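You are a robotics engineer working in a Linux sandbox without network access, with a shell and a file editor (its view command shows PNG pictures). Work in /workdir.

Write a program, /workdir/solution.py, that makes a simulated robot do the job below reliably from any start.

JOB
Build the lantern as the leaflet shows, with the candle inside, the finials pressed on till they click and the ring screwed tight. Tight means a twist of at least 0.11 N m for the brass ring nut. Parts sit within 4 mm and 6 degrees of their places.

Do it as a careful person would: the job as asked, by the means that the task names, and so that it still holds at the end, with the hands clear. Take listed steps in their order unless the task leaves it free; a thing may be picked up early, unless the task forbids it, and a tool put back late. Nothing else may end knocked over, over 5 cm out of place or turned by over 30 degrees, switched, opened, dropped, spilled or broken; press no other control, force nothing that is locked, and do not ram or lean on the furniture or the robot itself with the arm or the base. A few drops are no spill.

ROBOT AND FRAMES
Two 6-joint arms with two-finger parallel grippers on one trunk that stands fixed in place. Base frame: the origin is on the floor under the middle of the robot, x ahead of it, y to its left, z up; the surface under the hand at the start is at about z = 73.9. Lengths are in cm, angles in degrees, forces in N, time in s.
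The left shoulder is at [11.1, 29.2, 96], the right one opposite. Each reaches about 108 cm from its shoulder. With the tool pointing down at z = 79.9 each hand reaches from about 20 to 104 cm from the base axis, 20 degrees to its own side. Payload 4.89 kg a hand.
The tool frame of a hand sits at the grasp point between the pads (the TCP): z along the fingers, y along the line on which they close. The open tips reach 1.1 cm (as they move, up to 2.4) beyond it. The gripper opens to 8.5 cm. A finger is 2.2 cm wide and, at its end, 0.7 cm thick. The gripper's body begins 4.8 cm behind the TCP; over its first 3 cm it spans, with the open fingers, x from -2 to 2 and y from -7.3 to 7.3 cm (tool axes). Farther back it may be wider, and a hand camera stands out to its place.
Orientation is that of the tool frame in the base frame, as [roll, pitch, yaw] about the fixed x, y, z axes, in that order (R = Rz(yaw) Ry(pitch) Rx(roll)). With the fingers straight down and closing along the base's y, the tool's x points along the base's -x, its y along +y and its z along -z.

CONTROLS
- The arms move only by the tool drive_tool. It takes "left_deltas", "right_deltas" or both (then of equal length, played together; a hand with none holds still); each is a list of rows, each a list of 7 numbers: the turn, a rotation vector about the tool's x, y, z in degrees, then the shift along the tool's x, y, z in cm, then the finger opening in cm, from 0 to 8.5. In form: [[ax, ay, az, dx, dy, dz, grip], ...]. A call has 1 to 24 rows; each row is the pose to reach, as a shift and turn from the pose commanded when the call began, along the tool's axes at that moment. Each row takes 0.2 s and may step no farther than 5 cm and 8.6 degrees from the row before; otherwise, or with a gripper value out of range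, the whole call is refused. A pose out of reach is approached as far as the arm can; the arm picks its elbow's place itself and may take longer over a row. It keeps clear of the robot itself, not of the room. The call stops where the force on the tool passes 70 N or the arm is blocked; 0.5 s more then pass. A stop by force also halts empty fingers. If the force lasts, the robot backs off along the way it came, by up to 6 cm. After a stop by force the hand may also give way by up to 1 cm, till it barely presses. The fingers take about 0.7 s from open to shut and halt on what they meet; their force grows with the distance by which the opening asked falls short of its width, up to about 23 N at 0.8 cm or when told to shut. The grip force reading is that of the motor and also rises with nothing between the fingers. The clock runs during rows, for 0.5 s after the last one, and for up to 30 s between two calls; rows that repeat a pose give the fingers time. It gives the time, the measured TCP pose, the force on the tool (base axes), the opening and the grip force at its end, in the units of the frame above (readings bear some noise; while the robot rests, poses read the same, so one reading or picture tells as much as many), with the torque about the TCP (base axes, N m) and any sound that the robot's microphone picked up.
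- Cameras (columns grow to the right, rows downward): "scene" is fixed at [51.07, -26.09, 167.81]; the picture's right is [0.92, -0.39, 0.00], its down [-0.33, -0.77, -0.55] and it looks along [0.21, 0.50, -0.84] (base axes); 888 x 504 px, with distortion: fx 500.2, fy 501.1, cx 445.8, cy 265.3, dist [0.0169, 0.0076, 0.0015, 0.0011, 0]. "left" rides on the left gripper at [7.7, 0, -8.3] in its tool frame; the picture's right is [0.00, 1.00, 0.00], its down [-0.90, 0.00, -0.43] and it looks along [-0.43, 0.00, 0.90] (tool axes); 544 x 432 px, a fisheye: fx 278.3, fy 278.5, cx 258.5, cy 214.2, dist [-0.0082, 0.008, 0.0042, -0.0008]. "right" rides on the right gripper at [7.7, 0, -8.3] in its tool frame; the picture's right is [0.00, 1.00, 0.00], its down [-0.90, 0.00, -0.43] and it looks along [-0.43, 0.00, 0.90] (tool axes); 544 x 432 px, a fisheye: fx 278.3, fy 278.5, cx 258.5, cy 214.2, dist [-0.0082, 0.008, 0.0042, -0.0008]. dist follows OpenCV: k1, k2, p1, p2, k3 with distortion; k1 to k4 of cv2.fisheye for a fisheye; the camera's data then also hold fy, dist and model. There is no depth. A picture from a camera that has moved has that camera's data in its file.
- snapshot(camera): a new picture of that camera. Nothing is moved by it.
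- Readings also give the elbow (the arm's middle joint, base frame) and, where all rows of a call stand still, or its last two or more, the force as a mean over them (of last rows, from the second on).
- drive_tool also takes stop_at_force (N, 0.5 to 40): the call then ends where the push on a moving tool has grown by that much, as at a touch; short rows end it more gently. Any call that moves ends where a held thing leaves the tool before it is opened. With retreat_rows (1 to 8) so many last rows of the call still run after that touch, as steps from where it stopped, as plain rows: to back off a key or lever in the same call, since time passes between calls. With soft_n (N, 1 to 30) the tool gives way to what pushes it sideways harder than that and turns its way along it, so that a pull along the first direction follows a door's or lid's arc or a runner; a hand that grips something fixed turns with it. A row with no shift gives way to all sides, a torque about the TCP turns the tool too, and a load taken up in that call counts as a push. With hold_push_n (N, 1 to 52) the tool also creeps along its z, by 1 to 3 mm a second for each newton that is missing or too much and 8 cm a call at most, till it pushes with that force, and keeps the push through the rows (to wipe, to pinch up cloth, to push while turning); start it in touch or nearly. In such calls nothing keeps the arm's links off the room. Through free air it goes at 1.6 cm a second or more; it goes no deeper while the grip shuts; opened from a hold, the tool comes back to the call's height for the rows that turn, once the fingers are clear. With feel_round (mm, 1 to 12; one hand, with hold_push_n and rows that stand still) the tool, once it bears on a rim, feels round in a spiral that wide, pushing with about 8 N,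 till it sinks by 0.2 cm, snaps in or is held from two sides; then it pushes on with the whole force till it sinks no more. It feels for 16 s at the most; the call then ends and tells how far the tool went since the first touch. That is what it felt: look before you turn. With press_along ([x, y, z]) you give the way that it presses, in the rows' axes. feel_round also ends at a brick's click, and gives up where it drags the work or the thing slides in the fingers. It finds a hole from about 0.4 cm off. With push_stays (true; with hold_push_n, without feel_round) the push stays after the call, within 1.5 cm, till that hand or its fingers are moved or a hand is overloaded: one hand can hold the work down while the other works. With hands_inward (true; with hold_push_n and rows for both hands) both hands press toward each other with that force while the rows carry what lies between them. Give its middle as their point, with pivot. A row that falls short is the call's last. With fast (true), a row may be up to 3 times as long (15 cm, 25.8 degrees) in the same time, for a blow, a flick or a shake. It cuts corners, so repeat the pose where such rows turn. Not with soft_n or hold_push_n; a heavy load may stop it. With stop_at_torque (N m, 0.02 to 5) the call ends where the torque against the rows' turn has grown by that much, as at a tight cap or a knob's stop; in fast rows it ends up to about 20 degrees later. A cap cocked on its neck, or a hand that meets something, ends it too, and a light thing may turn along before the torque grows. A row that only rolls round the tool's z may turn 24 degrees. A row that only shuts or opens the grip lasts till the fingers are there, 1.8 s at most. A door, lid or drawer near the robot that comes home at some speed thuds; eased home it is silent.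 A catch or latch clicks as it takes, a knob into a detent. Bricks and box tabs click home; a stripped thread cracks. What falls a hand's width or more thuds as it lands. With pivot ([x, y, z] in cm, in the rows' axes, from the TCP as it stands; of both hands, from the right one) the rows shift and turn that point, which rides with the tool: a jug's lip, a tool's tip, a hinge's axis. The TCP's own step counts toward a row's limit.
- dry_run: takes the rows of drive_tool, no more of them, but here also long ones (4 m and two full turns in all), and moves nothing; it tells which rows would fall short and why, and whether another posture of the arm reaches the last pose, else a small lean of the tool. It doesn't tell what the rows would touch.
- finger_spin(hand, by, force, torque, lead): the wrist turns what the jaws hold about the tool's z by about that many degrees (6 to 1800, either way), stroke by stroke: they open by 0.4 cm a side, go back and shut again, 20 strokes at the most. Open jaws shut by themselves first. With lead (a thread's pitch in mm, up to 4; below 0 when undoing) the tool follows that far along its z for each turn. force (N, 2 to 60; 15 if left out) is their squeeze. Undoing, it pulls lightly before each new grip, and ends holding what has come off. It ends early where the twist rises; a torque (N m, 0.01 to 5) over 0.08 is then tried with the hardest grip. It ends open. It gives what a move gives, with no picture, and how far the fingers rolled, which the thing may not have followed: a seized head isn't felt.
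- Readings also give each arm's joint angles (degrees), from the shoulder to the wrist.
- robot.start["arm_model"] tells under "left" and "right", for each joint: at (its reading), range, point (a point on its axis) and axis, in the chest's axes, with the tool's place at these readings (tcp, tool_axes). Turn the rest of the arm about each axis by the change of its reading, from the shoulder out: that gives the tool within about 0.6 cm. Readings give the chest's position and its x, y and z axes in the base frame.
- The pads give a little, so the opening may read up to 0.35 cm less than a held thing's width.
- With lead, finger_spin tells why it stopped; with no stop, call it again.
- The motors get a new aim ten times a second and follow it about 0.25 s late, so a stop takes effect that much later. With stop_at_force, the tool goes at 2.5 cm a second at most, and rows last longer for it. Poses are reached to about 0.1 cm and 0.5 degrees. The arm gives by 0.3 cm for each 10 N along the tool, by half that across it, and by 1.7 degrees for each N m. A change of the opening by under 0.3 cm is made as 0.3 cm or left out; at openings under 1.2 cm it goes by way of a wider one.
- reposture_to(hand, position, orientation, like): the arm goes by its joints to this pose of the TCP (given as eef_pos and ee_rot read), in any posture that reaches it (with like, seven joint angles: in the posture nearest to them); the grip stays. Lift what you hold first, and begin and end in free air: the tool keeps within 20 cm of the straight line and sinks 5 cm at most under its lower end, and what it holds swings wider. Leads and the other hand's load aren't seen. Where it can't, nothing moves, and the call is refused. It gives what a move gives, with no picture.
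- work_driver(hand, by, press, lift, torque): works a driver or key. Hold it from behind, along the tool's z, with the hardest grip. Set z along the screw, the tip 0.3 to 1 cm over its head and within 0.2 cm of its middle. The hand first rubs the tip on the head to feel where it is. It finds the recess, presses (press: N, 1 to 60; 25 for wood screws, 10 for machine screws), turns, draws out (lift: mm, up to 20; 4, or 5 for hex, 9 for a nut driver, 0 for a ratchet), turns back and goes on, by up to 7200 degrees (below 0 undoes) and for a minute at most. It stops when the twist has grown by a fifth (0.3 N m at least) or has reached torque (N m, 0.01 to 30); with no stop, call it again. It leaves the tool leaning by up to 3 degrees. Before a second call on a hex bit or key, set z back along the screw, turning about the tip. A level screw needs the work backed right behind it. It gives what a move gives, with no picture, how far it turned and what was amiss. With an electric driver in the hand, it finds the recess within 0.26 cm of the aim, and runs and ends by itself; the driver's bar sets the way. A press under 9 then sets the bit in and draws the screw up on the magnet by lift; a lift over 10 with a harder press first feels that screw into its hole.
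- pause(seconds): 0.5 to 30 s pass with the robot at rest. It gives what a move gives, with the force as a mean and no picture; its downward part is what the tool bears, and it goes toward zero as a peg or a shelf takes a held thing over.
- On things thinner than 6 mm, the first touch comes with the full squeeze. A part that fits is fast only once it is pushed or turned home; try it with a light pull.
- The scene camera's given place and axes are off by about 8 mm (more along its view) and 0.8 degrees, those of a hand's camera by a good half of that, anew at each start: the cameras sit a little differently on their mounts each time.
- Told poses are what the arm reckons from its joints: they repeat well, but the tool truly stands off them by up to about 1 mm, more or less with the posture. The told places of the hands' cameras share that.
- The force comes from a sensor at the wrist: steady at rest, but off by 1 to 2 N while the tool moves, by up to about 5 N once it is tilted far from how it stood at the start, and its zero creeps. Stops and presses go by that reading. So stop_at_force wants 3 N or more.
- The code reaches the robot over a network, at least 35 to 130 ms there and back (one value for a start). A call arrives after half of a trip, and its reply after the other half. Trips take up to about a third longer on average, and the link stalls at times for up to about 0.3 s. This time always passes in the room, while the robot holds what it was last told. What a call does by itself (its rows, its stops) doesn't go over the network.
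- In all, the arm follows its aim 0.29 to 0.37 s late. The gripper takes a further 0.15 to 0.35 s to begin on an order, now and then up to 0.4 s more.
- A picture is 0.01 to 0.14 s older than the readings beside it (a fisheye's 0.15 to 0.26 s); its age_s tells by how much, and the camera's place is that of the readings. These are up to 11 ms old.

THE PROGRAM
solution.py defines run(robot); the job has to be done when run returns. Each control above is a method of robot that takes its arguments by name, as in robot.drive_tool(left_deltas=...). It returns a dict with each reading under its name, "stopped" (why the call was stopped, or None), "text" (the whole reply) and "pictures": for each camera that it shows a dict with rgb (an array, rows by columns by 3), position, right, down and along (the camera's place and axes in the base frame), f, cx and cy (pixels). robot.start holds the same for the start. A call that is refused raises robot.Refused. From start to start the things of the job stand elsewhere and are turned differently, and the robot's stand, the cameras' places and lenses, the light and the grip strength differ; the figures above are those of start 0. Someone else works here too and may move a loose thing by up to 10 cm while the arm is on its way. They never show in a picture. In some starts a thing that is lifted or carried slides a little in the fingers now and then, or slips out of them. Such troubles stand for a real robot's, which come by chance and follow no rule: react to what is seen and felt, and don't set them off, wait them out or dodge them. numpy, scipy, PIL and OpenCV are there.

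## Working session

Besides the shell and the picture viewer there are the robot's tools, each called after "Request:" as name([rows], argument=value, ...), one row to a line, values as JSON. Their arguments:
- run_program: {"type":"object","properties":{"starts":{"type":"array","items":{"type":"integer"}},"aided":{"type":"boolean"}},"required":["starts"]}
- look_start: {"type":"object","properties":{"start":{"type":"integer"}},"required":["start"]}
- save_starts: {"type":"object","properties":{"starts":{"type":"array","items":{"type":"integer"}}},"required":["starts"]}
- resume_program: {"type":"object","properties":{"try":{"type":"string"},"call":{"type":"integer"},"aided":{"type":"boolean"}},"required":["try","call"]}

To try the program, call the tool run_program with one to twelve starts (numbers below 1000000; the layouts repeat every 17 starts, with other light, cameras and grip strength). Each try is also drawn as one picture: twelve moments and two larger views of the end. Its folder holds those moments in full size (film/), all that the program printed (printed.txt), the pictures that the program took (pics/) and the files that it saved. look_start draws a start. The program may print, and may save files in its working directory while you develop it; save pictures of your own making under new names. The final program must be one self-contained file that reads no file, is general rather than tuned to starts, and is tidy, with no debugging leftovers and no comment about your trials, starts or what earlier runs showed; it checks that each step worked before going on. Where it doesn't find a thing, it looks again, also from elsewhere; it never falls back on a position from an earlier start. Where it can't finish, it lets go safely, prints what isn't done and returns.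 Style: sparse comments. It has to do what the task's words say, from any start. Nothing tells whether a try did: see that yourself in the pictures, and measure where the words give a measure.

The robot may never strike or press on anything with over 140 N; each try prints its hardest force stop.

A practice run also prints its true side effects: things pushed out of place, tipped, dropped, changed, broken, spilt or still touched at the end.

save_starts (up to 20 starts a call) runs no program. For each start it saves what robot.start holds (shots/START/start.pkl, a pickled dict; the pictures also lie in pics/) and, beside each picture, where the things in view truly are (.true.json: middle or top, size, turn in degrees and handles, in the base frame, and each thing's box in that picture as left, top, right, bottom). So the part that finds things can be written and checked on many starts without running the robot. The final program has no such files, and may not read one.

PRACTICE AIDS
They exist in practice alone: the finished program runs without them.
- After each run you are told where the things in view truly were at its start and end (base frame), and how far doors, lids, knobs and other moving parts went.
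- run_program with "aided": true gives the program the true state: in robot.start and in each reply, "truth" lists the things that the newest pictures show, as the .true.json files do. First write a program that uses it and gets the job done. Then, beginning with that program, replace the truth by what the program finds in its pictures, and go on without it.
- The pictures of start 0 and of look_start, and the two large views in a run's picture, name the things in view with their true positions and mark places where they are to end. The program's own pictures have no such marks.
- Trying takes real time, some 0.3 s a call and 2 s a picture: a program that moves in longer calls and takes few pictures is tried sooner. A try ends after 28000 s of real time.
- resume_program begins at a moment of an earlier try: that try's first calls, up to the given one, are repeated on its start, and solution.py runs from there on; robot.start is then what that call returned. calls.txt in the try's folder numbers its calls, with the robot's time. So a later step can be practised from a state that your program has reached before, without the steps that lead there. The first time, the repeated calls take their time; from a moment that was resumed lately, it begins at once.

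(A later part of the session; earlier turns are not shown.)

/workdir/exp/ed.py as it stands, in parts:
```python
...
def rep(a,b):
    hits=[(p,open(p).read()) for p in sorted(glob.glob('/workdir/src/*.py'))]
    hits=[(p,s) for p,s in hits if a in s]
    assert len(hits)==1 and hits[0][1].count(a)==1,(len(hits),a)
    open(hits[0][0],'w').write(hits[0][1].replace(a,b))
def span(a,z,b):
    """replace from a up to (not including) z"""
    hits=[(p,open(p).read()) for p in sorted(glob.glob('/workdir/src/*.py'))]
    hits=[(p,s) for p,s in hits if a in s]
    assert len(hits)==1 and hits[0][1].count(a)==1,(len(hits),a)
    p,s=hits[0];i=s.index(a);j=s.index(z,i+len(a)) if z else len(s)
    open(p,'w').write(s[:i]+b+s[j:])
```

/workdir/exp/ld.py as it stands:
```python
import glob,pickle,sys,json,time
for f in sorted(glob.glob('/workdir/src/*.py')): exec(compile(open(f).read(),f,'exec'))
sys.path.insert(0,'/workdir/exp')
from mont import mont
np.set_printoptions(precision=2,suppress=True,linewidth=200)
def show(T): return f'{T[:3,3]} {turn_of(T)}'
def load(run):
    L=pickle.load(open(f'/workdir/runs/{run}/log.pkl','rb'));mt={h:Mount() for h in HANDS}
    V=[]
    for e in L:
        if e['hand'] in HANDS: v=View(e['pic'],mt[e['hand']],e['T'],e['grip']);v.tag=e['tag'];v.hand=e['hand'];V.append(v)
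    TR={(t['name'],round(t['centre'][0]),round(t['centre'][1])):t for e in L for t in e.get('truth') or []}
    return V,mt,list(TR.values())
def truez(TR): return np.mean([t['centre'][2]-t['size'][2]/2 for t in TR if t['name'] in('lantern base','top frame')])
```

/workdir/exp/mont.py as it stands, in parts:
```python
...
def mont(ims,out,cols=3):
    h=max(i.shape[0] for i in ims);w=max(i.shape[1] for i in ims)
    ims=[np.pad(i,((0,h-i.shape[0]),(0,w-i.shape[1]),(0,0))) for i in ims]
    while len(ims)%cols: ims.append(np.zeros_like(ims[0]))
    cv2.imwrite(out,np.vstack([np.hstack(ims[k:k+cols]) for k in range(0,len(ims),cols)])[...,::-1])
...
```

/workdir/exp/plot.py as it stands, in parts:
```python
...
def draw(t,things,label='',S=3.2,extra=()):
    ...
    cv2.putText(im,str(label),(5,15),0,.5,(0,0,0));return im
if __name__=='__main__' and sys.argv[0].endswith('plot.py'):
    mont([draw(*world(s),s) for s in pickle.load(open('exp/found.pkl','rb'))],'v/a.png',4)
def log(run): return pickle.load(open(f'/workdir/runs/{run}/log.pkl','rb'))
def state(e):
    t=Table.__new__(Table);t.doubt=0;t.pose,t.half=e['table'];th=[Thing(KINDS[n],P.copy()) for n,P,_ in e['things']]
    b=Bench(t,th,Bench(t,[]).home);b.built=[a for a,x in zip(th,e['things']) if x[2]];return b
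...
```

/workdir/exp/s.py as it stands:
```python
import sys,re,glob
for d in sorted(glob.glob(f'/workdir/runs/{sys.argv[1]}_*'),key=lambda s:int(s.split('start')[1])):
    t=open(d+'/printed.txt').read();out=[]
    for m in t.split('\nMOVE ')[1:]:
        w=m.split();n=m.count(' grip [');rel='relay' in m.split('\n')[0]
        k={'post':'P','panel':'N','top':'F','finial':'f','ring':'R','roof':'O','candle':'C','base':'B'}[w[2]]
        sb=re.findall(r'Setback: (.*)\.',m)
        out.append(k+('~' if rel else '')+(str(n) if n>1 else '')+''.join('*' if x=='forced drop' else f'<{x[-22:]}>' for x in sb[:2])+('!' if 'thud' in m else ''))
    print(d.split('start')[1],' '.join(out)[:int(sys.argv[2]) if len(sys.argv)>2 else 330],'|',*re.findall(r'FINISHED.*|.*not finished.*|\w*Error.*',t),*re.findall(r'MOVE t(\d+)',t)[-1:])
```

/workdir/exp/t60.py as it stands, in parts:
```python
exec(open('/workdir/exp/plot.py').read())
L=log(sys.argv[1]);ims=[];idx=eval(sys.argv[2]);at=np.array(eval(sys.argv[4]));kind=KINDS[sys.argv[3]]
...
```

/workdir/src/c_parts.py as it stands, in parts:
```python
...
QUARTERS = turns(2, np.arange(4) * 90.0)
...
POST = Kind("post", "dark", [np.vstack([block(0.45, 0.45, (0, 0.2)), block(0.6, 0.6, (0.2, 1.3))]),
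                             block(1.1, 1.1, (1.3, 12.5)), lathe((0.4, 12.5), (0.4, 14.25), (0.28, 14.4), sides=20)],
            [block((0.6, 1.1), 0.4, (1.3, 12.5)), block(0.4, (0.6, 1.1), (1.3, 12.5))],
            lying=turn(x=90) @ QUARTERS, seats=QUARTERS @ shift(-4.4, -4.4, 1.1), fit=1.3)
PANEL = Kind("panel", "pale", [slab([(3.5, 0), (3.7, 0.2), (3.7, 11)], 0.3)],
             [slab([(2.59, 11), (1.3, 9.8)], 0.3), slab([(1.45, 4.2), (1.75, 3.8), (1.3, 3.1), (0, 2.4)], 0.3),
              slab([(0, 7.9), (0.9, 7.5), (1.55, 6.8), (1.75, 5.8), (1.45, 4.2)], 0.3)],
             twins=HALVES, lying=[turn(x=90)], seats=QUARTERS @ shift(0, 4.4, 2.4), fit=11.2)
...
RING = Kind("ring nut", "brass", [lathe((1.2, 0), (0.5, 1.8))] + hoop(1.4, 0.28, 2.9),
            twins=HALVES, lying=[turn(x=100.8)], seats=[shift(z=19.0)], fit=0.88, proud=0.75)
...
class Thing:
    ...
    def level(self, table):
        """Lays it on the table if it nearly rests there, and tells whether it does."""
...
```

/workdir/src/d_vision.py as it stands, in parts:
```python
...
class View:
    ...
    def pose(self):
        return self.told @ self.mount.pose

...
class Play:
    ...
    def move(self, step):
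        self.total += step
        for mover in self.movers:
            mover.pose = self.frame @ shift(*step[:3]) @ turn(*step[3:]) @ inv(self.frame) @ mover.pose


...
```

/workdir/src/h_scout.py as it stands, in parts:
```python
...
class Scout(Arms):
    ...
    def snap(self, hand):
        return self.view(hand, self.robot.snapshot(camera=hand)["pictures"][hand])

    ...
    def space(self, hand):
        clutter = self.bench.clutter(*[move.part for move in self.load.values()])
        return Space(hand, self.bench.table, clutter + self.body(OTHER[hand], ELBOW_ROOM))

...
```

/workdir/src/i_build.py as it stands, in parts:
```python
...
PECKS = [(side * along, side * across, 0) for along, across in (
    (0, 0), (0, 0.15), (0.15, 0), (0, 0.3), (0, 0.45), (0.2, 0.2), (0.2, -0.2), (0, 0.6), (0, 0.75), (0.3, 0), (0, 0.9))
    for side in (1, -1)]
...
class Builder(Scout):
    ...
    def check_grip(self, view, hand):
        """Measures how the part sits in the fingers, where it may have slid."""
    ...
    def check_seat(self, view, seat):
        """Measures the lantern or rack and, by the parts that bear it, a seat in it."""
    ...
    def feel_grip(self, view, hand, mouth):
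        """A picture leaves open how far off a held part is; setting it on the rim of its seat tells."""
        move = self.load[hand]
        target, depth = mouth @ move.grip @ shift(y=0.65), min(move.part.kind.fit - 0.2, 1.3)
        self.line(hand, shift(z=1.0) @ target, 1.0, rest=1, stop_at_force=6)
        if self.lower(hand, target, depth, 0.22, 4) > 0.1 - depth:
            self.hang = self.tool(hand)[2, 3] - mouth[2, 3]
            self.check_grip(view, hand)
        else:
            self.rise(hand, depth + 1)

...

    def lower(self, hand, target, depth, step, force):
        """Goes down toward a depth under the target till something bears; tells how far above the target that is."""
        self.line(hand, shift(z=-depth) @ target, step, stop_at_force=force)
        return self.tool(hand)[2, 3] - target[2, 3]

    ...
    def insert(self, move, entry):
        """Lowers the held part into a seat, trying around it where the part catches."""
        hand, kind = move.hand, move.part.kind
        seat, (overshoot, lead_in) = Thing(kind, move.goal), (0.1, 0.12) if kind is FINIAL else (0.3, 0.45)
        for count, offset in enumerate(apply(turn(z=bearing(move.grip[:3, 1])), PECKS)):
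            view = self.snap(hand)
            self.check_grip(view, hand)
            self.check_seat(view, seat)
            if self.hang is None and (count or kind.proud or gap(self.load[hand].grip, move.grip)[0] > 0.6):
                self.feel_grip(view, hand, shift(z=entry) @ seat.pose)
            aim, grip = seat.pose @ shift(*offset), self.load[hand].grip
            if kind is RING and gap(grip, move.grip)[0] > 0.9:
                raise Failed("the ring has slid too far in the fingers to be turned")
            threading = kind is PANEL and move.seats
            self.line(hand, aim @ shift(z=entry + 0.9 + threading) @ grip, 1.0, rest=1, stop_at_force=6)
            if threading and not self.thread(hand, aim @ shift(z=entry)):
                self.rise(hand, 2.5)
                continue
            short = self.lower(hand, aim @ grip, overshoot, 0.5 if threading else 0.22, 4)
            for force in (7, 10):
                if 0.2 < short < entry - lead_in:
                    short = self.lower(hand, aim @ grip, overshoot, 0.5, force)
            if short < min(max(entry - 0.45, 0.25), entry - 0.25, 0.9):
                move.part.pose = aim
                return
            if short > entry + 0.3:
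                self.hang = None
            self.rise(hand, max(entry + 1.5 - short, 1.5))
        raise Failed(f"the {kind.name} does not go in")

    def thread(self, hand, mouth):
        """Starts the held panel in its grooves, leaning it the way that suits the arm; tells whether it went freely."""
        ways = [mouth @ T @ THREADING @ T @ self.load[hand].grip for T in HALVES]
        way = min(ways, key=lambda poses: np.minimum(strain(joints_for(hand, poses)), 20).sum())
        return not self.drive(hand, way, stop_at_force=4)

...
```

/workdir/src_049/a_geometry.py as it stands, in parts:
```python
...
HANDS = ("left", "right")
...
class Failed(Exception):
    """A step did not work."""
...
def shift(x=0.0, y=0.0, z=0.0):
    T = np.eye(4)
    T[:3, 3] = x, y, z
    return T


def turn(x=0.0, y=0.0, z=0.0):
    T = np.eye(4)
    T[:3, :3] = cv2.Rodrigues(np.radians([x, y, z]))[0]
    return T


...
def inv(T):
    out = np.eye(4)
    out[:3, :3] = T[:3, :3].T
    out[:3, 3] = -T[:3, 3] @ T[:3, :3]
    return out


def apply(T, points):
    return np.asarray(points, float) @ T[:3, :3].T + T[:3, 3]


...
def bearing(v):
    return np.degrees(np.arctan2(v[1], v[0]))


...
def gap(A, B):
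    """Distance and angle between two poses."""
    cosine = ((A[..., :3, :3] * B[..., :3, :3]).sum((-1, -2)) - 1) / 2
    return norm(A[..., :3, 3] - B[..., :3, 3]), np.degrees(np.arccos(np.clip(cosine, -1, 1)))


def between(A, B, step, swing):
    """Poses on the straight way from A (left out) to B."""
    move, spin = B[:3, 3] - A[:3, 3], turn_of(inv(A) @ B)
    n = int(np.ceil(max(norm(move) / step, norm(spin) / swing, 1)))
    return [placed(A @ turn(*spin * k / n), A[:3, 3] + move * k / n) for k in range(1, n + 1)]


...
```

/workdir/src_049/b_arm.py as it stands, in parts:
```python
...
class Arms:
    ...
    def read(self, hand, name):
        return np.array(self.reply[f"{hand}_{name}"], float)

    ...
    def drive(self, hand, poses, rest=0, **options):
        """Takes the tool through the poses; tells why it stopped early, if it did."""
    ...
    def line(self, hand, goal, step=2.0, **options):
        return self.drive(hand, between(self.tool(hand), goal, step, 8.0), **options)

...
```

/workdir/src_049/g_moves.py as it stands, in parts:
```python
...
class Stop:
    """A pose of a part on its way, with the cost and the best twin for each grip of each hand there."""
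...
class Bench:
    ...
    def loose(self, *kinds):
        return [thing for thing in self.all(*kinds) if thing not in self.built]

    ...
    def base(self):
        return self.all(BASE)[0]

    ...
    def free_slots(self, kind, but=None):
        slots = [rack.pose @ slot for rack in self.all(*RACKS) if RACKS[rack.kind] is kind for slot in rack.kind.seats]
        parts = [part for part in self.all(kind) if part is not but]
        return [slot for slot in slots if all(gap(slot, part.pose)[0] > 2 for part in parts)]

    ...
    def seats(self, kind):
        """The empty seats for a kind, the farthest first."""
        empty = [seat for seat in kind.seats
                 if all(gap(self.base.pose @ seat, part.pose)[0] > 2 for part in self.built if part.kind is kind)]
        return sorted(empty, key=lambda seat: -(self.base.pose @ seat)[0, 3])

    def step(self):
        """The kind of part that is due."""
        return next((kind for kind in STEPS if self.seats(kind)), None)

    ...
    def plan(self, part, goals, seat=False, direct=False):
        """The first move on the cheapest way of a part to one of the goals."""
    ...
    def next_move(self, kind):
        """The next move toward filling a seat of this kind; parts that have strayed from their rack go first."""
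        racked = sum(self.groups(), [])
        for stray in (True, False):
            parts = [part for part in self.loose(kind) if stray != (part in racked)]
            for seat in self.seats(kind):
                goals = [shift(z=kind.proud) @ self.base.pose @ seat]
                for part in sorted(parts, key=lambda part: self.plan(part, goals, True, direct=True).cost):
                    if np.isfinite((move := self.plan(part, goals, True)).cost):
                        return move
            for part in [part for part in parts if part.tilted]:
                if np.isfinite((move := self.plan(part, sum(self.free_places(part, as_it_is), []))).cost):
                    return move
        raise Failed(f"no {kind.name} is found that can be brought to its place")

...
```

```bash
cd /workdir && cat > exp/t70.py <<'E'
exec(open('/workdir/exp/plot.py').read().replace("__name__=='__main__'","False"))
L=log('052_start222')
print(len(L))
for i in (96,):
    b=state(L[i])
    for t in b.things: print(t.kind.name,np.round(t.centre,1),np.round(t.pose[2,2],2),t in b.built)
    print(b.step().name,[np.round((b.base.pose@s)[:3,3],1) for s in b.seats(POST)])
    part=b.loose(POST)[0]
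    goal=b.base.pose@b.seats(POST)[0]
    spaces=[b.space(h,part) for h in HANDS]
    s0=Stop(spaces,POST,part.pose);s1=Stop(spaces,POST,goal,True)
    print(s0.costs.min(),s1.costs.min())
    print(b.plan(part,[goal],True).cost)
    print([np.round(s[:3,3],1) for s in b.free_slots(POST,part)])
    for sl in b.free_slots(POST,part): print([round(Stop(spaces,POST,sl@w).costs.min(),1) for w in QUARTERS])
    mont([draw(b.table,b.things,S=5)],'v/a.png',1)
E
python exp/t70.py; cat exp/dev.py; cat exp/slide.py; cat exp/drop.py; grep -v "^ " runs/052_start222/printed.txt | head -50 | cut -c1-200
```

```text
265
leaflet [ 94.2 -58.   87.7] 1.0 False
base [ 65.3 -85.5  75.9] 1.0 False
post rack [ 94.1 -24.4  75.6] 1.0 False
post [ 68.5 -90.7  83. ] 1.0 True
post [ 62.  -80.2  83. ] 1.0 True
post [ 60.  -88.7  83. ] 1.0 True
panel rack [ 64.6 -59.4  76. ] 1.0 False
panel [ 63.3 -61.2  80.8] 1.0 False
panel [ 66.3 -81.2  82.6] 1.0 True
panel [ 69.4 -87.   82.6] 1.0 True
top frame [ 50.1 -49.   75.2] 1.0 False
finial [ 92.2 -37.6  75.6] -0.4 False
finial [ 66.7 -39.6  75.6] -0.4 False
finial [ 88.4 -15.5  75.6] -0.4 False
roof [ 42.9 -69.8  77.8] 1.0 False
candle [ 65.3 -85.5  78.5] 1.0 True
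finial [ 82.  -27.1  75.6] -0.4 False
ring nut [ 61.5 -31.   75.5] -0.19 False
panel [ 60.6 -65.   80.8] 1.0 False
post [ 74.4 -17.1  75.8] 0.0 False
post [array([ 70.5, -82.2,  75.8])]
0.3333333333333348 inf
inf
[array([ 89. , -31.1,  75.2]), array([ 92.4, -26.7,  75.2]), array([ 95.8, -22.2,  75.2]), array([ 99.2, -17.7,  75.2])]
[np.float64(0.2), np.float64(0.2), np.float64(0.2), np.float64(0.2)]
[np.float64(0.3), np.float64(0.3), np.float64(0.3), np.float64(0.3)]
[np.float64(0.6), np.float64(0.6), np.float64(0.6), np.float64(0.6)]
[np.float64(1.0), np.float64(1.0), np.float64(1.0), np.float64(1.0)]


import pickle, time, traceback, sys
LOG=[];TRUTH={}
np.set_printoptions(precision=2,suppress=True,linewidth=200)
def _sh(T): return f'{T[:3,3]}{turn_of(T).round(1)}'
def _wrap(cls,name,after=None,before=None):
    old=getattr(cls,name)
    def new(s,*a,**k):
        c=before(s,*a,**k) if before else None
        r=old(s,*a,**k)
        if after: after(s,r,c,*a,**k)
        return r
    setattr(cls,name,new)
def _state(s): return dict(things=[(t.kind.name,t.pose.copy(),t in s.bench.built) for t in s.bench.things],table=(s.bench.table.pose.copy(),s.bench.table.half),mt={h:(m.pose.copy(),m.tint) for h,m in s.mounts.items()},load={h:(s.bench.things.index(m.part),m.grip) for h,m in s.load.items() if m.part in s.bench.things})
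class _Robot:
    def __init__(s,r): s.r=r;s.n=0;s.start=r.start;s.Refused=r.Refused;s.truth=None
    def __getattr__(s,k):
        def f(**kw):
            r=getattr(s.r,k)(**kw);s.n+=1
            if k=='snapshot':
                s.truth=r.get('truth')
                for t in s.truth or []: TRUTH[t['name'],round(t['centre'][0]/2),round(t['centre'][1]/2)]=t
            return r
        return f
def _snap(s,v,c,hand):
    tag=sys._getframe(2).f_code.co_name;p=dict(v.picture);p['rgb']=cv2.imencode('.png',p['rgb'])[1]
    LOG.append(dict(tag=tag,hand=hand,pic=p,T=v.tool,grip=v.opening,truth=s.robot.truth,call=s.robot.n,**_state(s)))
    if tag!='look': print(f'  #{len(LOG)-1}',end='')
_wrap(Scout,'snap',_snap)
def _drive(s,r,c,hand,poses,rest=0,**k):
    if k and (r or k.get('stop_at_force') not in(4,6)) or s.reply.get('heard'): print(f"   c{s.robot.n} {','.join(x[5:12]+str(v) for x,v in k.items())} {'STOP' if r else ''} d{s.tool(hand)[:3,3]-poses[-1][:3,3]} z{s.tool(hand)[2,3]:.2f} F{s.read(hand,'wrist_force').round(0)} M{s.read(hand,'torque')[2]} w{s.width(hand)} {s.reply.get('heard','')}")
_wrap(Arms,'drive',_drive)
_wrap(Builder,'pick',lambda s,r,c,m:r or print('  replan'),lambda s,m:print(f"\nMOVE t{s.reply['time_s']} c{s.robot.n} {m.part.kind.name} {m.hand} cost {m.cost:.1f} lean {angle((m.part.pose@m.grip)[:3,2],-UP):.0f}/{angle((m.goal@m.grip)[:3,2],-UP):.0f} {m.part.centre.round()}->{m.goal[:3,3].round()} {'' if m.seats else 'relay'}"))
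_fit=fit;MER=[];FITS=[]
def fit(*a,**k): r=_fit(*a,**k);MER.append(np.round(r,2));FITS.append(a[1]);return r
_wrap(Builder,'check_place',lambda s,r,c,v,p:print('  place',p.centre-c[0],gap(p.pose,c[1])[1].round(1),MER[-1]),lambda s,v,p:(p.centre,p.pose))
_wrap(Builder,'check_grip',lambda s,r,c,v,h:print('  grip',_sh(shift(z=-1.8)@inv(s.load[h].grip)@c@shift(z=1.8)),MER[-1],round(s.hang or 0,2) or ''),lambda s,v,h:s.load[h].grip)
_wrap(Builder,'check_seat',lambda s,r,c,v,g:print('  lantern',g.pose[:3,3]-c[0][:3,3],gap(g.pose,c[0])[1].round(1),max(MER[c[1]]),MER[-1].min()),lambda s,v,g:(g.pose,len(MER)))
def _aid(s,r,c):
    for p in s.bench.all(POST):
        x=[t for t in TRUTH.values() if t['name']=='grooved post' and norm(t['centre']-p.centre)<2]
        if x: p.pose=p.pose@QUARTERS[round(wrap(x[0]['yaw']-bearing(p.pose[:3,0]))/90)%4]
_seated=seated
def seated(v,p,o):
    r=_seated(v,p,o);q=FITS[-1][0].pose;print('  seated',r,MER[-1],q[:3,3]-p.pose[:3,3],gap(q,p.pose)[1].round(1));return r
_wrap(Scout,'search',lambda s,r,c,*a,**k:print('SEARCHED',s.reply['time_s'],len(LOG),'missing',[k.name for k in s.bench.missing()]))
_wrap(Bench,'rehearse',lambda s,r,c,site:print('site',site[:2,3].round(),round(r)))
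_wrap(Spot,'rate',lambda s,r,c,t,*a:r>.5 and len(s.views)>1 and t.kind not in(POST,PANEL) and print('  rate',t.kind.name,t.centre.round(1),t.pose[:3,2],round(r,2)))
_wrap(Spot,'identify',lambda s,r,c,*a:r[0]>.55 and len(LOG)>22 and r[1].kind is not FINIAL and print('  ident',r[1].kind.name,r[1].centre.round(1),r[1].pose[2,2].round(1),round(r[0],2)))
_run=run
def run(robot):
    if 'truth' in robot.start: pass
    try: _run(_Robot(robot))
    except Exception: traceback.print_exc(file=sys.stdout)
    print('END cpu',round(time.process_time()))
    pickle.dump(LOG,open('log.pkl','wb'));print(' '*3000)
_wrap(Builder,'feel_grip',lambda s,r,c,v,h,g:print('  felt',s.tool(h)[:3,:3]@(inv(s.load[h].grip)@c)[:3,3]),lambda s,v,h,g:s.load[h].grip)
_wrap(Builder,'build',lambda s,r,c:print('FINISHED',r[:1],s.reply['time_s']))
_wrap(Traces,'best',lambda s,r,c,p:print('  fallen',r[1].kind.name,r[1].centre.round(1),r[1].pose[:3,2],round(r[0],2),len(LOG)))
import zlib
_T={}
_jaws=Arms.jaws
SL={'post':(1.4,2.6,.6),'panel':(.6,1.6,.5),'ring nut':(1.0,2.0,.6),'candle':(.5,1.4,.7),'roof':(.3,.8,.7),'top frame':(.1,.4,.5),'finial':(.1,.3,.3)}
def _sj(s,hand,opening):
    f=sys._getframe(1)
    if opening==0 and f.f_code.co_name=='pick' and f.f_locals['move'].seats:
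        r=_T.setdefault('r',np.random.default_rng(zlib.crc32(s.robot.start['pictures']['scene']['rgb'].tobytes())))
        a,b,p=SL[f.f_locals['part'].kind.name]
        if r.random()<p:
            d=r.uniform(a,b);x=r.uniform(-1,1)*min(.4,d*.4);w=r.uniform(-1,1)*min(3,2*d)
            s.line(hand,shift(z=d)@s.tool(hand)@shift(x,0,2)@turn(y=w)@shift(z=-2),0.5,rest=1);print(f'  SLID {d:.2f} x{-x:.2f} w{-w:.1f}')
    return _jaws(s,hand,opening)
Arms.jaws=_sj
import zlib
_S={}
_call=Arms.call
def _dcall(s,control,**k):
    if 'rng' not in _S:
        r=_S['rng']=np.random.default_rng(zlib.crc32(s.robot.start['pictures']['scene']['rgb'].tobytes())+SEED)
        _S['todo']=[(n,int(r.integers(4 if n in('post','panel','finial') else 1))) for n,p in DROPS if r.random()<p]
    if control=='drive_tool' and s.load and any(f.name=='go' for f in traceback.extract_stack()):
        (h,m),=s.load.items();n=m.part.kind.name;key=n,sum(t.kind is m.part.kind for t in s.bench.built)
        if (m.seats or n=='base') and key in _S['todo']:
            _S['todo'].remove(key);rows=k[h+'_deltas'];i=int(_S['rng'].integers(max(len(rows)-4,1)));rows=rows[:i+3]
            for row in rows[i:]: row[6]=min(s.width(h)+2,8.5)
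            _call(s,control,**{h+'_deltas':rows});print('  FORCED',n,s.tool(h)[:3,3].round(),'c',s.robot.n+1)
            _call(s,control,**{h+'_deltas':[[0]*7]*2})
            raise Dropped('forced drop')
    return _call(s,control,**k)
Arms.call=_dcall
SEED=1
DROPS=[('base',.25),('candle',.15),('post',.7),('panel',.7),('top frame',1),('top frame',.6),('finial',.15),('roof',1),('roof',1),('ring nut',.15)]
SEARCHED 59.9 13 missing []
site [ 77. -45.] 109
site [ 65. -85.] 108
site [ 65. -85.] 110
site [ 53. -81.] 119
site [ 78. -42.] 119

MOVE t68.9 c35 base right cost 4.0 lean 0/0 [ 77. -45.  76.]->[ 65. -85.  75.] relay

MOVE t128.3 c46 candle right cost 6.0 lean 30/30 [99. -2. 78.]->[ 65. -85.  76.] 

MOVE t167.2 c64 post right cost 3.5 lean 0/0 [ 89. -31.  82.]->[ 70. -82.  76.] 

MOVE t205.8 c84 post right cost 3.5 lean 0/0 [ 92. -27.  82.]->[ 68. -91.  76.] 

MOVE t241.2 c102 post right cost 4.1 lean 10/10 [ 96. -22.  82.]->[ 62. -80.  76.] 

MOVE t282.6 c120 post right cost 5.1 lean 30/30 [ 99. -18.  82.]->[ 59. -89.  76.] 

MOVE t322.7 c139 panel right cost 3.8 lean 0/0 [ 69. -54.  81.]->[ 69. -87.  77.] 

MOVE t460.8 c220 panel right cost 3.8 lean 0/0 [ 66. -57.  81.]->[ 66. -81.  77.] 

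MOVE t494.6 c235 panel right cost 3.8 lean 0/0 [ 61. -65.  81.]->[ 64. -90.  77.] 
Setback: a part slipped out of the fingers.
SEARCHED 585.0 68 missing []

MOVE t585.0 c276 post right cost 6.5 lean 9/9 [ 70. -74.  77.]->[ 70. -23.  78.] relay
Setback: a part slipped out of the fingers.
SEARCHED 661.7 81 missing []

MOVE t661.7 c312 post right cost 5.7 lean 9/9 [ 69. -68.  77.]->[ 73. -24.  76.] relay
SEARCHED 743.3 95 missing []

MOVE t743.3 c350 post right cost 3.7 lean 0/0 [ 74. -17.  76.]->[ 69. -22.  76.] relay

MOVE t766.0 c360 post right cost 3.7 lean 0/0 [ 74. -17.  76.]->[ 67. -18.  76.] relay

MOVE t787.0 c370 post right cost 3.7 lean 0/0 [ 74. -17.  76.]->[ 68. -13.  76.] relay

MOVE t808.9 c380 post right cost 3.7 lean 0/0 [ 74. -17.  76.]->[ 72. -10.  76.] relay

MOVE t830.2 c390 post right cost 3.7 lean 0/0 [ 74. -17.  76.]->[ 77. -10.  76.] relay

MOVE t851.2 c400 post right cost 3.7 lean 0/0 [ 74. -17.  76.]->[ 80. -13.  76.] relay

MOVE t872.8 c410 post right cost 3.7 lean 0/0 [ 74. -17.  76.]->[ 80. -12.  76.] relay

MOVE t893.1 c420 post right cost 3.7 lean 0/0 [ 74. -17.  76.]->[ 79. -12.  76.] relay
```

```bash
cd /workdir && sed -n '/^class Failed/,$p' src/b_arm.py; cat exp/ed.py; cat exp/t67.py
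```

```text
import glob
def rep(a,b):
    hits=[(p,open(p).read()) for p in sorted(glob.glob('/workdir/src/*.py'))]
    hits=[(p,s) for p,s in hits if a in s]
    assert len(hits)==1 and hits[0][1].count(a)==1,(len(hits),a)
    open(hits[0][0],'w').write(hits[0][1].replace(a,b))
def span(a,z,b):
    """replace from a up to (not including) z"""
    hits=[(p,open(p).read()) for p in sorted(glob.glob('/workdir/src/*.py'))]
    hits=[(p,s) for p,s in hits if a in s]
    assert len(hits)==1 and hits[0][1].count(a)==1,(len(hits),a)
    p,s=hits[0];i=s.index(a);j=s.index(z,i+len(a)) if z else len(s)
    open(p,'w').write(s[:i]+b+s[j:])
import glob,re,sys
for f in sorted(glob.glob(f'runs/{sys.argv[1]}*/printed.txt')):
    for n,blk in enumerate(open(f).read().split('\nMOVE ')[1:]):
        head=blk.split('\n')[0];kind=re.search(r'c\d+ (.*?) (left|right)',head)[1]
        m=re.search('SLID.*',blk);g=re.findall(r'#(\d+)  grip \[([^\]]*)\]',blk)
        if m and g: print(f[14:-12],n+1,kind,m[0][5:],'#'+g[0][0],g[0][1].split()[::2],len(g),[float(x) for x in re.findall(r'at_forc4 STOP d\[[^\]]*? ([-0-9.]+) *\]',blk)][:10],re.findall(r'Setback: (.{0,30})',blk)[:2])
```

```bash
cd /workdir && sed -n '/^class Arms/,$p' src/b_arm.py
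```

```text
class Arms:
    def __init__(self, robot):
        self.robot, self.reply = robot, robot.start
        self.grip = {hand: min(self.width(hand), WIDE_OPEN) for hand in HANDS}
        self.heard = ""

    def read(self, hand, name):
        return np.array(self.reply[f"{hand}_{name}"], float)

    def width(self, hand):
        return float(self.read(hand, "grip_width"))

    def joints(self, hand):
        return np.delete(self.read(hand, "joint angles"), 2)

    def tool(self, hand):
        roll, pitch, yaw = self.read(hand, "ee_rot")
        return shift(*self.read(hand, "eef_pos")) @ turn(z=yaw) @ turn(y=pitch) @ turn(x=roll)

    def call(self, control, **arguments):
        try:
            self.reply = getattr(self.robot, control)(**arguments)
        except self.robot.Refused as refusal:
            raise Failed(f"a move was refused: {refusal}") from None
        self.heard += str(self.reply.get("heard", ""))

    def drive(self, hand, poses, rest=0, **options):
        """Takes the tool through the poses; tells why it stopped early, if it did."""
        poses = list(poses) + [poses[-1]] * rest
        size = int(np.ceil(len(poses) / np.ceil(len(poses) / 23)))
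        for first in range(0, len(poses), size):
            here, part = self.tool(hand), poses[first:first + size]
            steps = [inv(here) @ T for T in between(here, part[0], 4.9, 8.5) + part[1:]]
            rows = [[*turn_of(T).tolist(), *T[:3, 3].tolist(), float(self.grip[hand])] for T in steps]
            self.call("drive_tool", **{f"{hand}_deltas": rows}, **options)
            stopped = self.reply["stopped"] or ""
            if "left the tool" in stopped:
                raise Dropped("a part slipped out of the fingers")
            if "blocked" in stopped or "limit" in stopped:
                raise Failed(f"the {hand} arm did not get there: {stopped}")
            if stopped:
                return stopped
            distance, swing = gap(self.tool(hand), part[-1])
            if any("out of reach" in key for key in self.reply) and (distance > 1 or swing > 4):
                raise Failed(f"the {hand} arm fell short")
        return None

    def line(self, hand, goal, step=2.0, **options):
        return self.drive(hand, between(self.tool(hand), goal, step, 8.0), **options)

    def follow(self, hand, route, rest=0):
        """Goes by the joints from corner to corner of a route, easing at each."""
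        poses = []
        for a, b in zip(route, route[1:]):
            share = np.linspace(0, 1, 61)
            tools = tool_at(hand, a + share[:, None] * (b - a))
            length, swing = gap(tools[1:], tools[:-1])
            effort = np.r_[0, np.cumsum(np.maximum(length / 4.7, swing / 8.2))]
            if effort[-1] > 0.02:
                steps = np.cumsum([0.5] + [1] * int(effort[-1]) + [0.4, 0.1])
                share = np.interp(steps / steps[-1] * effort[-1], effort, share)
                poses += list(tool_at(hand, a + share[:, None] * (b - a)))
        if poses:
            self.drive(hand, poses, rest)

    def jaws(self, hand, opening):
        self.grip[hand] = opening
        self.drive(hand, [self.tool(hand)], rest=1)
        return self.width(hand)
```

```bash
cd /workdir && grep -n -A8 "^def between" src/a_geometry.py && python - <<'E'
exec(open('/workdir/exp/ed.py').read())
rep('''        self.line(hand, shift(z=1.0) @ target, 1.0, rest=1, stop_at_force=6)
''','''        self.approach(hand, shift(z=1.0) @ target)
''')
rep('''    def lower(self, hand, target, depth, step, force):
''','''    def approach(self, hand, pose):
        """Goes to a pose near by, moving across only at the greater of the two heights."""
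        tool = self.tool(hand)
        climb = shift(z=pose[2, 3] - tool[2, 3])
        corner = max(climb @ tool, inv(climb) @ pose, key=lambda T: T[2, 3])
        self.drive(hand, [*between(tool, corner, 1, 8), corner, *between(corner, pose, 1, 8)], rest=1, stop_at_force=6)

    def lower(self, hand, target, depth, step, force):
''')
span('''        for count, offset in enumerate(apply(turn(z=bearing(move.grip[:3, 1])), PECKS)):''','''            if threading and not self.thread(''',
'''        threading = kind is PANEL and move.seats
        for count, offset in enumerate(apply(turn(z=bearing(move.grip[:3, 1])), PECKS) / (3 if threading else 1)):
            view = self.snap(hand)
            self.check_grip(view, hand)
            self.check_seat(view, seat)
            unsure = count or kind.proud or gap(self.load[hand].grip, move.grip)[0] > 0.6
            if unsure and self.hang is None and kind is not PANEL:
                self.feel_grip(view, hand, shift(z=entry) @ seat.pose)
            aim, grip = seat.pose @ shift(*offset), self.load[hand].grip
            if kind is RING and gap(grip, move.grip)[0] > 0.9:
                raise Failed("the ring has slid too far in the fingers to be turned")
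            self.approach(hand, aim @ shift(z=entry + 0.9 + threading) @ grip)
''')
rep('''            for part in [part for part in parts if part.tilted]:''','''            for part in [part for part in parts if part.tilted and not part.level(self.table)]:''')
E
python exp/lint.py; sh exp/mk.sh 0 exp/slide.py
```

```text
94:def between(A, B, step, swing):
95-    """Poses on the straight way from A (left out) to B."""
96-    move, spin = B[:3, 3] - A[:3, 3], turn_of(inv(A) @ B)
97-    n = int(np.ceil(max(norm(move) / step, norm(spin) / swing, 1)))
98-    return [placed(A @ turn(*spin * k / n), A[:3, 3] + move * k / n) for k in range(1, n + 1)]
99-
100-
101-def block(x, y, z):
102-    """Corners of a box; each side is a (low, high) pair or a half width."""
2160 lines; 0 over 120; max 120
```

Request:
run_program(starts=[222,230,233,234,235,236], aided=true)

```text
start 222: the program ran to its end; ended at 1041 s after 456 calls; force stops 0; side effects: none; picture: runs/053_start222/film.png
truly, at the start (base frame, cm): lantern base middle [77.5, -45.3, 75.9], turned -127.0 degrees; grooved post middle [99.1, -17.8, 82.4], turned -127.0 degrees; lantern panel middle [68.7, -53.7, 80.8], turned -36.0 degrees; grooved post middle [95.8, -22.2, 82.4], turned 53.0 degrees; lantern panel middle [66.0, -57.5, 80.8], turned -36.0 degrees; grooved post middle [92.4, -26.7, 82.4], turned -37.0 degrees; lantern panel middle [63.3, -61.2, 80.8], turned -36.0 degrees; grooved post middle [89.0, -31.2, 82.4], turned 143.0 degrees; lantern panel middle [60.6, -64.9, 80.8], turned -36.0 degrees; battery candle middle [99.3, -2.0, 77.5], turned 102.0 degrees; top frame middle [50.1, -49.0, 75.2], turned -53.0 degrees; lantern roof middle [42.9, -69.8, 77.8], turned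 164.0 degrees; pointed finial middle [66.8, -39.5, 75.6], turned -133.0 degrees; pointed finial middle [88.5, -15.5, 75.6], turned 135.0 degrees; pointed finial middle [82.0, -27.1, 75.6], turned 96.0 degrees; pointed finial middle [92.3, -37.5, 75.6], turned -128.0 degrees
truly, at the end (base frame, cm): lantern base middle [64.8, -85.5, 75.9], turned 165.0 degrees; grooved post middle [59.4, -88.6, 83.0], turned -14.0 degrees; lantern panel middle [69.1, -86.6, 82.6], turned 74.0 degrees; grooved post middle [61.7, -80.1, 83.0], turned -104.0 degrees; lantern panel middle [66.0, -81.2, 82.6], turned 164.0 degrees; lantern panel middle [60.5, -84.3, 82.6], turned 75.0 degrees; grooved post middle [70.2, -82.4, 83.0], turned 166.0 degrees; lantern panel middle [63.6, -89.7, 82.6], turned 164.0 degrees; battery candle middle [64.8, -85.6, 78.5], turned -26.0 degrees; top frame middle [64.8, -85.4, 88.8], turned -15.0 degrees; lantern roof middle [64.9, -85.4, 91.6], turned 74.0 degrees; pointed finial middle [61.7, -80.1, 90.7], turned -95.0 degrees; pointed finial middle [67.9, -90.9, 90.7], turned 171.0 degrees; pointed finial middle [70.2, -82.4, 90.7], turned 94.0 degrees; pointed finial middle [59.4, -88.6, 90.7], turned 161.0 degrees; brass ring nut middle [64.9, -85.4, 95.9], turned 64.0 degrees

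start 230: the program ran to its end; ended at 1397 s after 640 calls; force stops 0; side effects: none; picture: runs/053_start230/film.png
truly, at the start (base frame, cm): lantern base middle [87.1, 0.4, 74.5], turned -96.0 degrees; grooved post middle [96.8, 31.8, 81.0], turned -107.0 degrees; lantern panel middle [88.8, -16.3, 79.4], turned -12.0 degrees; grooved post middle [95.2, 26.4, 81.0], turned 73.0 degrees; lantern panel middle [87.9, -20.8, 79.4], turned -12.0 degrees; grooved post middle [93.5, 21.1, 81.0], turned -17.0 degrees; lantern panel middle [86.9, -25.3, 79.4], turned -12.0 degrees; grooved post middle [91.9, 15.7, 81.0], turned 163.0 degrees; lantern panel middle [86.0, -29.8, 79.4], turned -12.0 degrees; battery candle middle [66.9, 9.5, 76.1], turned -1.0 degrees; top frame middle [67.2, -6.0, 73.8], turned 104.0 degrees; lantern roof middle [68.2, -25.6, 76.3], turned 128.0 degrees; pointed finial middle [81.1, 34.8, 74.1], turned 168.0 degrees; pointed finial middle [88.7, 45.8, 74.1], turned -93.0 degrees; pointed finial middle [91.6, 39.9, 74.1], turned -132.0 degrees; pointed finial middle [77.1, 10.4, 74.1], turned 110.0 degrees
truly, at the end (base frame, cm): lantern base middle [75.0, -3.8, 74.5], turned 38.0 degrees; grooved post middle [68.8, -3.0, 81.6], turned -51.0 degrees; grooved post middle [74.1, -10.0, 81.6], turned 37.0 degrees; lantern panel middle [71.5, -6.5, 81.2], turned -53.0 degrees; grooved post middle [75.8, 2.4, 81.6], turned -143.0 degrees; lantern panel middle [78.5, -1.2, 81.2], turned -52.0 degrees; grooved post middle [81.1, -4.6, 81.6], turned 128.0 degrees; battery candle middle [74.9, -3.8, 77.1], turned 74.0 degrees; top frame middle [75.0, -3.8, 87.4], turned -143.0 degrees; lantern roof middle [75.0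, -3.9, 90.1], turned 127.0 degrees; pointed finial middle [75.7, 2.3, 89.3], turned -150.0 degrees; pointed finial middle [68.8, -3.0, 89.2], turned 101.0 degrees; pointed finial middle [74.2, -10.0, 89.3], turned 120.0 degrees; pointed finial middle [81.1, -4.6, 89.2], turned 109.0 degrees; brass ring nut middle [75.0, -3.9, 94.4], turned 88.0 degrees

start 233: the program ran to its end; ended at 1131 s after 513 calls; force stops 0; side effects: none; picture: runs/053_start233/film.png
truly, at the start (base frame, cm): lantern base middle [86.0, 19.3, 75.2], turned -85.0 degrees; grooved post middle [88.8, 55.6, 81.7], turned -88.0 degrees; lantern panel middle [86.1, 3.6, 80.1], turned 27.0 degrees; grooved post middle [88.9, 50.0, 81.7], turned 92.0 degrees; lantern panel middle [88.2, -0.5, 80.1], turned 27.0 degrees; grooved post middle [89.1, 44.4, 81.7], turned 2.0 degrees; lantern panel middle [90.3, -4.6, 80.1], turned 27.0 degrees; grooved post middle [89.3, 38.8, 81.7], turned -178.0 degrees; lantern panel middle [92.4, -8.7, 80.1], turned 27.0 degrees; battery candle middle [92.4, 31.5, 76.8], turned 144.0 degrees; top frame middle [72.4, -4.7, 74.5], turned 125.0 degrees; lantern roof middle [70.7, 10.1, 77.0], turned -71.0 degrees; pointed finial middle [72.0, 41.5, 74.8], turned 118.0 degrees; pointed finial middle [83.1, 38.6, 74.8], turned 37.0 degrees; pointed finial middle [66.0, 38.5, 74.8], turned 118.0 degrees; pointed finial middle [70.1, 19.1, 74.8], turned 112.0 degrees
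truly, at the end (base frame, cm): lantern base middle [74.2, -9.0, 75.2], turned 4.0 degrees; grooved post middle [78.3, -4.3, 82.3], turned -176.0 degrees; lantern panel middle [74.7, -13.4, 81.9], turned 5.0 degrees; grooved post middle [70.2, -13.7, 82.3], turned 4.0 degrees; lantern panel middle [78.6, -8.7, 81.9], turned -85.0 degrees; grooved post middle [69.5, -5.0, 82.3], turned -85.0 degrees; lantern panel middle [74.0, -4.6, 81.9], turned -175.0 degrees; grooved post middle [79.0, -13.1, 82.3], turned 95.0 degrees; lantern panel middle [69.8, -9.3, 81.9], turned -85.0 degrees; battery candle middle [74.3, -9.1, 77.8], turned 114.0 degrees; top frame middle [74.3, -9.0, 88.1], turned 4.0 degrees; lantern roof middle [70.7, 10.3, 77.0], turned -72.0 degrees; pointed finial middle [121.7, -28.2, 74.8], turned -79.0 degrees; pointed finial middle [83.1, 38.6, 74.8], turned 37.0 degrees; pointed finial middle [79.0, -13.1, 90.0], turned 177.0 degrees; pointed finial middle [78.3, -4.3, 90.0], turned 99.0 degrees

start 234: the program ran to its end; ended at 1155 s after 527 calls; force stops 0; side effects: none; picture: runs/053_start234/film.png
truly, at the start (base frame, cm): lantern base middle [87.0, 24.3, 75.9], turned -173.0 degrees; grooved post middle [83.2, 59.4, 82.4], turned -79.0 degrees; lantern panel middle [86.3, -4.4, 80.8], turned -18.0 degrees; grooved post middle [84.2, 53.9, 82.4], turned 101.0 degrees; lantern panel middle [84.8, -8.8, 80.8], turned -18.0 degrees; grooved post middle [85.3, 48.4, 82.4], turned 11.0 degrees; lantern panel middle [83.4, -13.2, 80.8], turned -18.0 degrees; grooved post middle [86.3, 42.9, 82.4], turned -169.0 degrees; lantern panel middle [82.0, -17.5, 80.8], turned -18.0 degrees; battery candle middle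 [68.8, 38.4, 77.5], turned 166.0 degrees; top frame middle [71.9, 9.8, 75.2], turned -94.0 degrees; lantern roof middle [69.7, -5.7, 77.8], turned 86.0 degrees; pointed finial middle [67.1, 58.9, 75.6], turned 45.0 degrees; pointed finial middle [74.5, 21.3, 75.6], turned 77.0 degrees; pointed finial middle [62.0, 55.4, 75.6], turned 156.0 degrees; pointed finial middle [59.3, 39.2, 75.6], turned 121.0 degrees
truly, at the end (base frame, cm): lantern base middle [87.0, 24.3, 75.9], turned -173.0 degrees; grooved post middle [82.1, 28.2, 83.0], turned -82.0 degrees; lantern panel middle [91.4, 24.8, 82.6], turned -83.0 degrees; grooved post middle [92.0, 20.4, 83.0], turned 97.0 degrees; lantern panel middle [87.6, 19.9, 82.6], turned 7.0 degrees; grooved post middle [83.2, 19.4, 83.0], turned 7.0 degrees; lantern panel middle [86.5, 28.7, 82.6], turned 6.0 degrees; grooved post middle [90.9, 29.2, 83.0], turned -172.0 degrees; lantern panel middle [82.7, 23.7, 82.6], turned 97.0 degrees; top frame middle [87.0, 24.3, 88.8], turned 96.0 degrees; lantern roof middle [87.0, 24.3, 91.6], turned -172.0 degrees; pointed finial middle [82.1, 28.2, 90.7], turned -116.0 degrees; pointed finial middle [90.9, 29.2, 90.7], turned 133.0 degrees; pointed finial middle [83.2, 19.4, 90.7], turned -136.0 degrees; pointed finial middle [92.0, 20.4, 90.7], turned -159.0 degrees; brass ring nut middle [87.0, 24.3, 95.9], turned 108.0 degrees

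start 235: the program ran to its end; ended at 1609 s after 762 calls; force stops 0; side effects: none; picture: runs/053_start235/film.png
truly, at the start (base frame, cm): lantern base middle [79.5, 9.5, 74.8], turned -20.0 degrees; grooved post middle [85.7, 44.9, 81.3], turned -72.0 degrees; lantern panel middle [93.5, -12.1, 79.7], turned 0.0 degrees; grooved post middle [87.4, 39.6, 81.3], turned 108.0 degrees; lantern panel middle [93.5, -16.7, 79.7], turned 0.0 degrees; grooved post middle [89.0, 34.3, 81.3], turned 18.0 degrees; lantern panel middle [93.5, -21.3, 79.7], turned 0.0 degrees; grooved post middle [90.7, 28.9, 81.3], turned -162.0 degrees; lantern panel middle [93.5, -25.9, 79.7], turned 0.0 degrees; battery candle middle [71.7, 42.3, 76.4], turned -145.0 degrees; top frame middle [72.6, -10.8, 74.1], turned -108.0 degrees; lantern roof middle [78.6, -30.7, 76.7], turned -133.0 degrees; pointed finial middle [70.5, 22.2, 74.4], turned 116.0 degrees; pointed finial middle [87.3, 51.1, 74.4], turned -120.0 degrees; pointed finial middle [71.1, 32.4, 74.4], turned 106.0 degrees; pointed finial middle [84.5, -3.3, 74.5], turned 179.0 degrees
truly, at the end (base frame, cm): lantern base middle [71.4, 7.6, 74.8], turned -87.0 degrees; grooved post middle [66.7, 11.7, 81.9], turned -87.0 degrees; lantern panel middle [66.9, 7.3, 81.5], turned 93.0 degrees; lantern panel middle [71.2, 12.0, 81.5], turned 3.0 degrees; grooved post middle [67.2, 2.9, 81.9], turned 3.0 degrees; lantern panel middle [71.7, 3.1, 81.5], turned 3.0 degrees; grooved post middle [76.1, 3.4, 81.9], turned 93.0 degrees; lantern panel middle [75.9, 7.8, 81.5], turned -87.0 degrees; top frame middle [71.4, 7.6, 87.7], turned 3.0 degrees; lantern roof middle [71.4, 7.7, 90.5],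 turned -176.0 degrees; pointed finial middle [76.1, 3.4, 89.6], turned -163.0 degrees; pointed finial middle [75.6, 12.2, 89.6], turned 69.0 degrees; pointed finial middle [66.7, 11.7, 89.6], turned -53.0 degrees; pointed finial middle [67.2, 2.9, 89.6], turned 104.0 degrees; brass ring nut middle [71.4, 7.7, 94.8], turned 140.0 degrees

start 236: the program ran to its end; ended at 2226 s after 1047 calls; force stops 0; side effects: none; picture: runs/053_start236/film.png
truly, at the start (base frame, cm): lantern base middle [75.5, 32.8, 74.5], turned -70.0 degrees; grooved post middle [93.7, 39.2, 81.0], turned -107.0 degrees; lantern panel middle [88.2, -13.2, 79.4], turned 12.0 degrees; grooved post middle [92.1, 33.8, 81.0], turned 73.0 degrees; lantern panel middle [89.2, -17.7, 79.4], turned 12.0 degrees; grooved post middle [90.4, 28.5, 81.0], turned -17.0 degrees; lantern panel middle [90.1, -22.2, 79.4], turned 12.0 degrees; grooved post middle [88.8, 23.1, 81.0], turned 163.0 degrees; lantern panel middle [91.0, -26.7, 79.4], turned 12.0 degrees; battery candle middle [74.9, 2.4, 76.1], turned 134.0 degrees; top frame middle [73.9, -19.9, 73.8], turned 159.0 degrees; lantern roof middle [74.1, -43.2, 76.3], turned -119.0 degrees; pointed finial middle [70.4, 15.9, 74.1], turned 114.0 degrees; pointed finial middle [76.3, 11.6, 74.1], turned -142.0 degrees; pointed finial middle [102.1, 33.0, 74.1], turned 124.0 degrees; pointed finial middle [87.0, -4.9, 74.1], turned -46.0 degrees
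truly, at the end (base frame, cm): lantern base middle [72.6, -14.9, 74.5], turned -141.0 degrees; grooved post middle [66.4, -14.3, 81.6], turned -50.0 degrees; grooved post middle [72.0, -21.1, 81.6], turned 39.0 degrees; lantern panel middle [69.2, -17.7, 81.2], turned -51.0 degrees; grooved post middle [73.3, -8.7, 81.6], turned -140.0 degrees; lantern panel middle [69.8, -11.5, 81.2], turned 39.0 degrees; battery candle middle [72.6, -14.9, 77.1], turned -16.0 degrees; top frame middle [72.7, -14.9, 87.4], turned -52.0 degrees; lantern roof middle [72.6, -15.0, 90.2], turned -51.0 degrees; pointed finial middle [73.3, -8.7, 89.3], turned -22.0 degrees; pointed finial middle [78.9, -15.5, 89.3], turned 124.0 degrees; pointed finial middle [66.4, -14.3, 89.3], turned -174.0 degrees; pointed finial middle [72.0, -21.1, 89.3], turned -56.0 degrees; brass ring nut middle [72.6, -15.0, 94.4], turned 119.0 degrees
```

```bash
cd /workdir && python exp/s.py 053 150; python exp/t67.py 053 | cut -c1-170 | awk 'NF' | grep -v " 1 \[.*\] \[\]$" | head -50
```

```text
222 B~ C2 P P2 P2 P2 N N N<ngers missed the panel> N N F f2 f2 f2 f~ f f2 O R~ R2 | FINISHED [] 1036.5 809
230 F~ B~ C P23<he post does not go in><eft arm does not reach> P~ P P P4 P<st is not where it was> P N N2 N N F f2 f2 f2 f2 O<of is not where it was> O2  | FINISHED [] 1391.2 1154
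233 F~ B~ C2 P P P P2 N N N<ped out of the fingers> N~ N N<e brought to its place> F f2 f2 f2<a finial did not click><a finial did not click>! | FINISHED ['1 x finial to place'] 1126.6 766
234 C P P2 P P3 N N N N F f2 f~ f2 f~ f2 f~ f<gers missed the finial> f2 O R~ R2<e fingers to be turned> R3 | FINISHED [] 1151.3 880
235 R~ B~ C2 P P2 P P9 N N N N F f2 f2 f~ f2<not stayed in its seat>! f~ f2 f~ f2 O R~ R2<e fingers to be turned> R2<e fingers to be turned> R2<e fingers  | FINISHED [] 1605.9 1382
236 F~ B~ C2 P<ped out of the fingers> P2 P10 P3<e brought to its place><e brought to its place> P~ P~<he left arm fell short> P<ped out of the fingers> P | FINISHED [] 2220.7 1996
230 4 post 2.56 x0.31 w0.0 #23 ['0.02', '2.71'] 22 [0.9, 1.53, 1.62, 1.62, 1.62, 1.61, 1.6, 1.54, 1.55, 1.6] ['the post does not go in.', 'the left arm does not reach.']
230 8 post 2.14 x0.30 w-1.5 #77 ['-0.89', '2.55'] 3 [0.56, 1.55, 1.57, 0.28] []
230 12 panel 1.43 x-0.12 w1.4 #93 ['-0.01', '1.11'] 2 [1.56, 0.71] []
233 17 finial 0.18 x0.04 w-0.4 #79 ['0.1', '0.19'] 1 [0.95] ['a finial did not click.', 'a finial did not click.']
234 5 post 1.75 x0.06 w0.0 #31 ['-0.28', '1.76'] 2 [1.13, 1.59, 0.3] []
234 21 ring nut 1.10 x-0.10 w1.1 #79 ['-0.01', '1.1'] 1 [0.75, 1.45] ['the ring has slid too far in t']
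235 7 post 1.94 x-0.36 w2.1 #32 ['-0.2', '1.3'] 8 [1.77, 1.55, 1.53, 1.54, 1.49, 1.51, 1.49, 1.51] []
235 16 finial 0.21 x0.01 w-0.3 #67 ['-0.27', '0.78'] 1 [0.42] ['the finial has not stayed in i']
235 23 ring nut 1.18 x0.02 w-1.8 #91 ['0.03', '0.92'] 1 [0.96, 1.5] ['the ring has slid too far in t']
235 24 ring nut 1.12 x-0.26 w-0.8 #102 ['-0.01', '0.5'] 1 [1.37, 1.43] ['the ring has slid too far in t']
235 25 ring nut 1.98 x0.05 w0.1 #113 ['-0.03', '0.49'] 1 [2.21, 2.25] ['the ring has slid too far in t']
235 27 ring nut 1.87 x0.38 w1.4 #135 ['-0.02', '-0.01'] 1 [2.56, 2.15] ['the ring has slid too far in t']
235 28 ring nut 1.82 x-0.12 w2.5 #146 ['0.01', '1.41'] 1 [1.14, 2.14] ['the ring has slid too far in t']
235 29 ring nut 1.83 x0.03 w2.1 #159 ['-0.01', '-0.5'] 1 [3.05, 2.06] ['the ring has slid too far in t']
236 6 post 2.11 x0.24 w-1.8 #46 ['-0.01', '2.47'] 9 [0.81, 1.57, 1.59, 1.56, 1.52, 1.54, 1.56, 1.56, 1.53, 0.3] []
236 7 post 1.89 x0.08 w-1.2 #60 ['0.3', '1.72'] 2 [1.33, 1.57, 0.22] ['no post is found that can be b', 'no post is found that can be b']
236 13 post 1.84 x-0.31 w0.7 #229 ['-0.01', '-0.22'] 2 [2.41, 1.56, 0.31] []
236 14 panel 1.29 x0.18 w-1.5 #233 ['-0.03', '1.58'] 4 [1.37, 1.04, 1.52] []
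```

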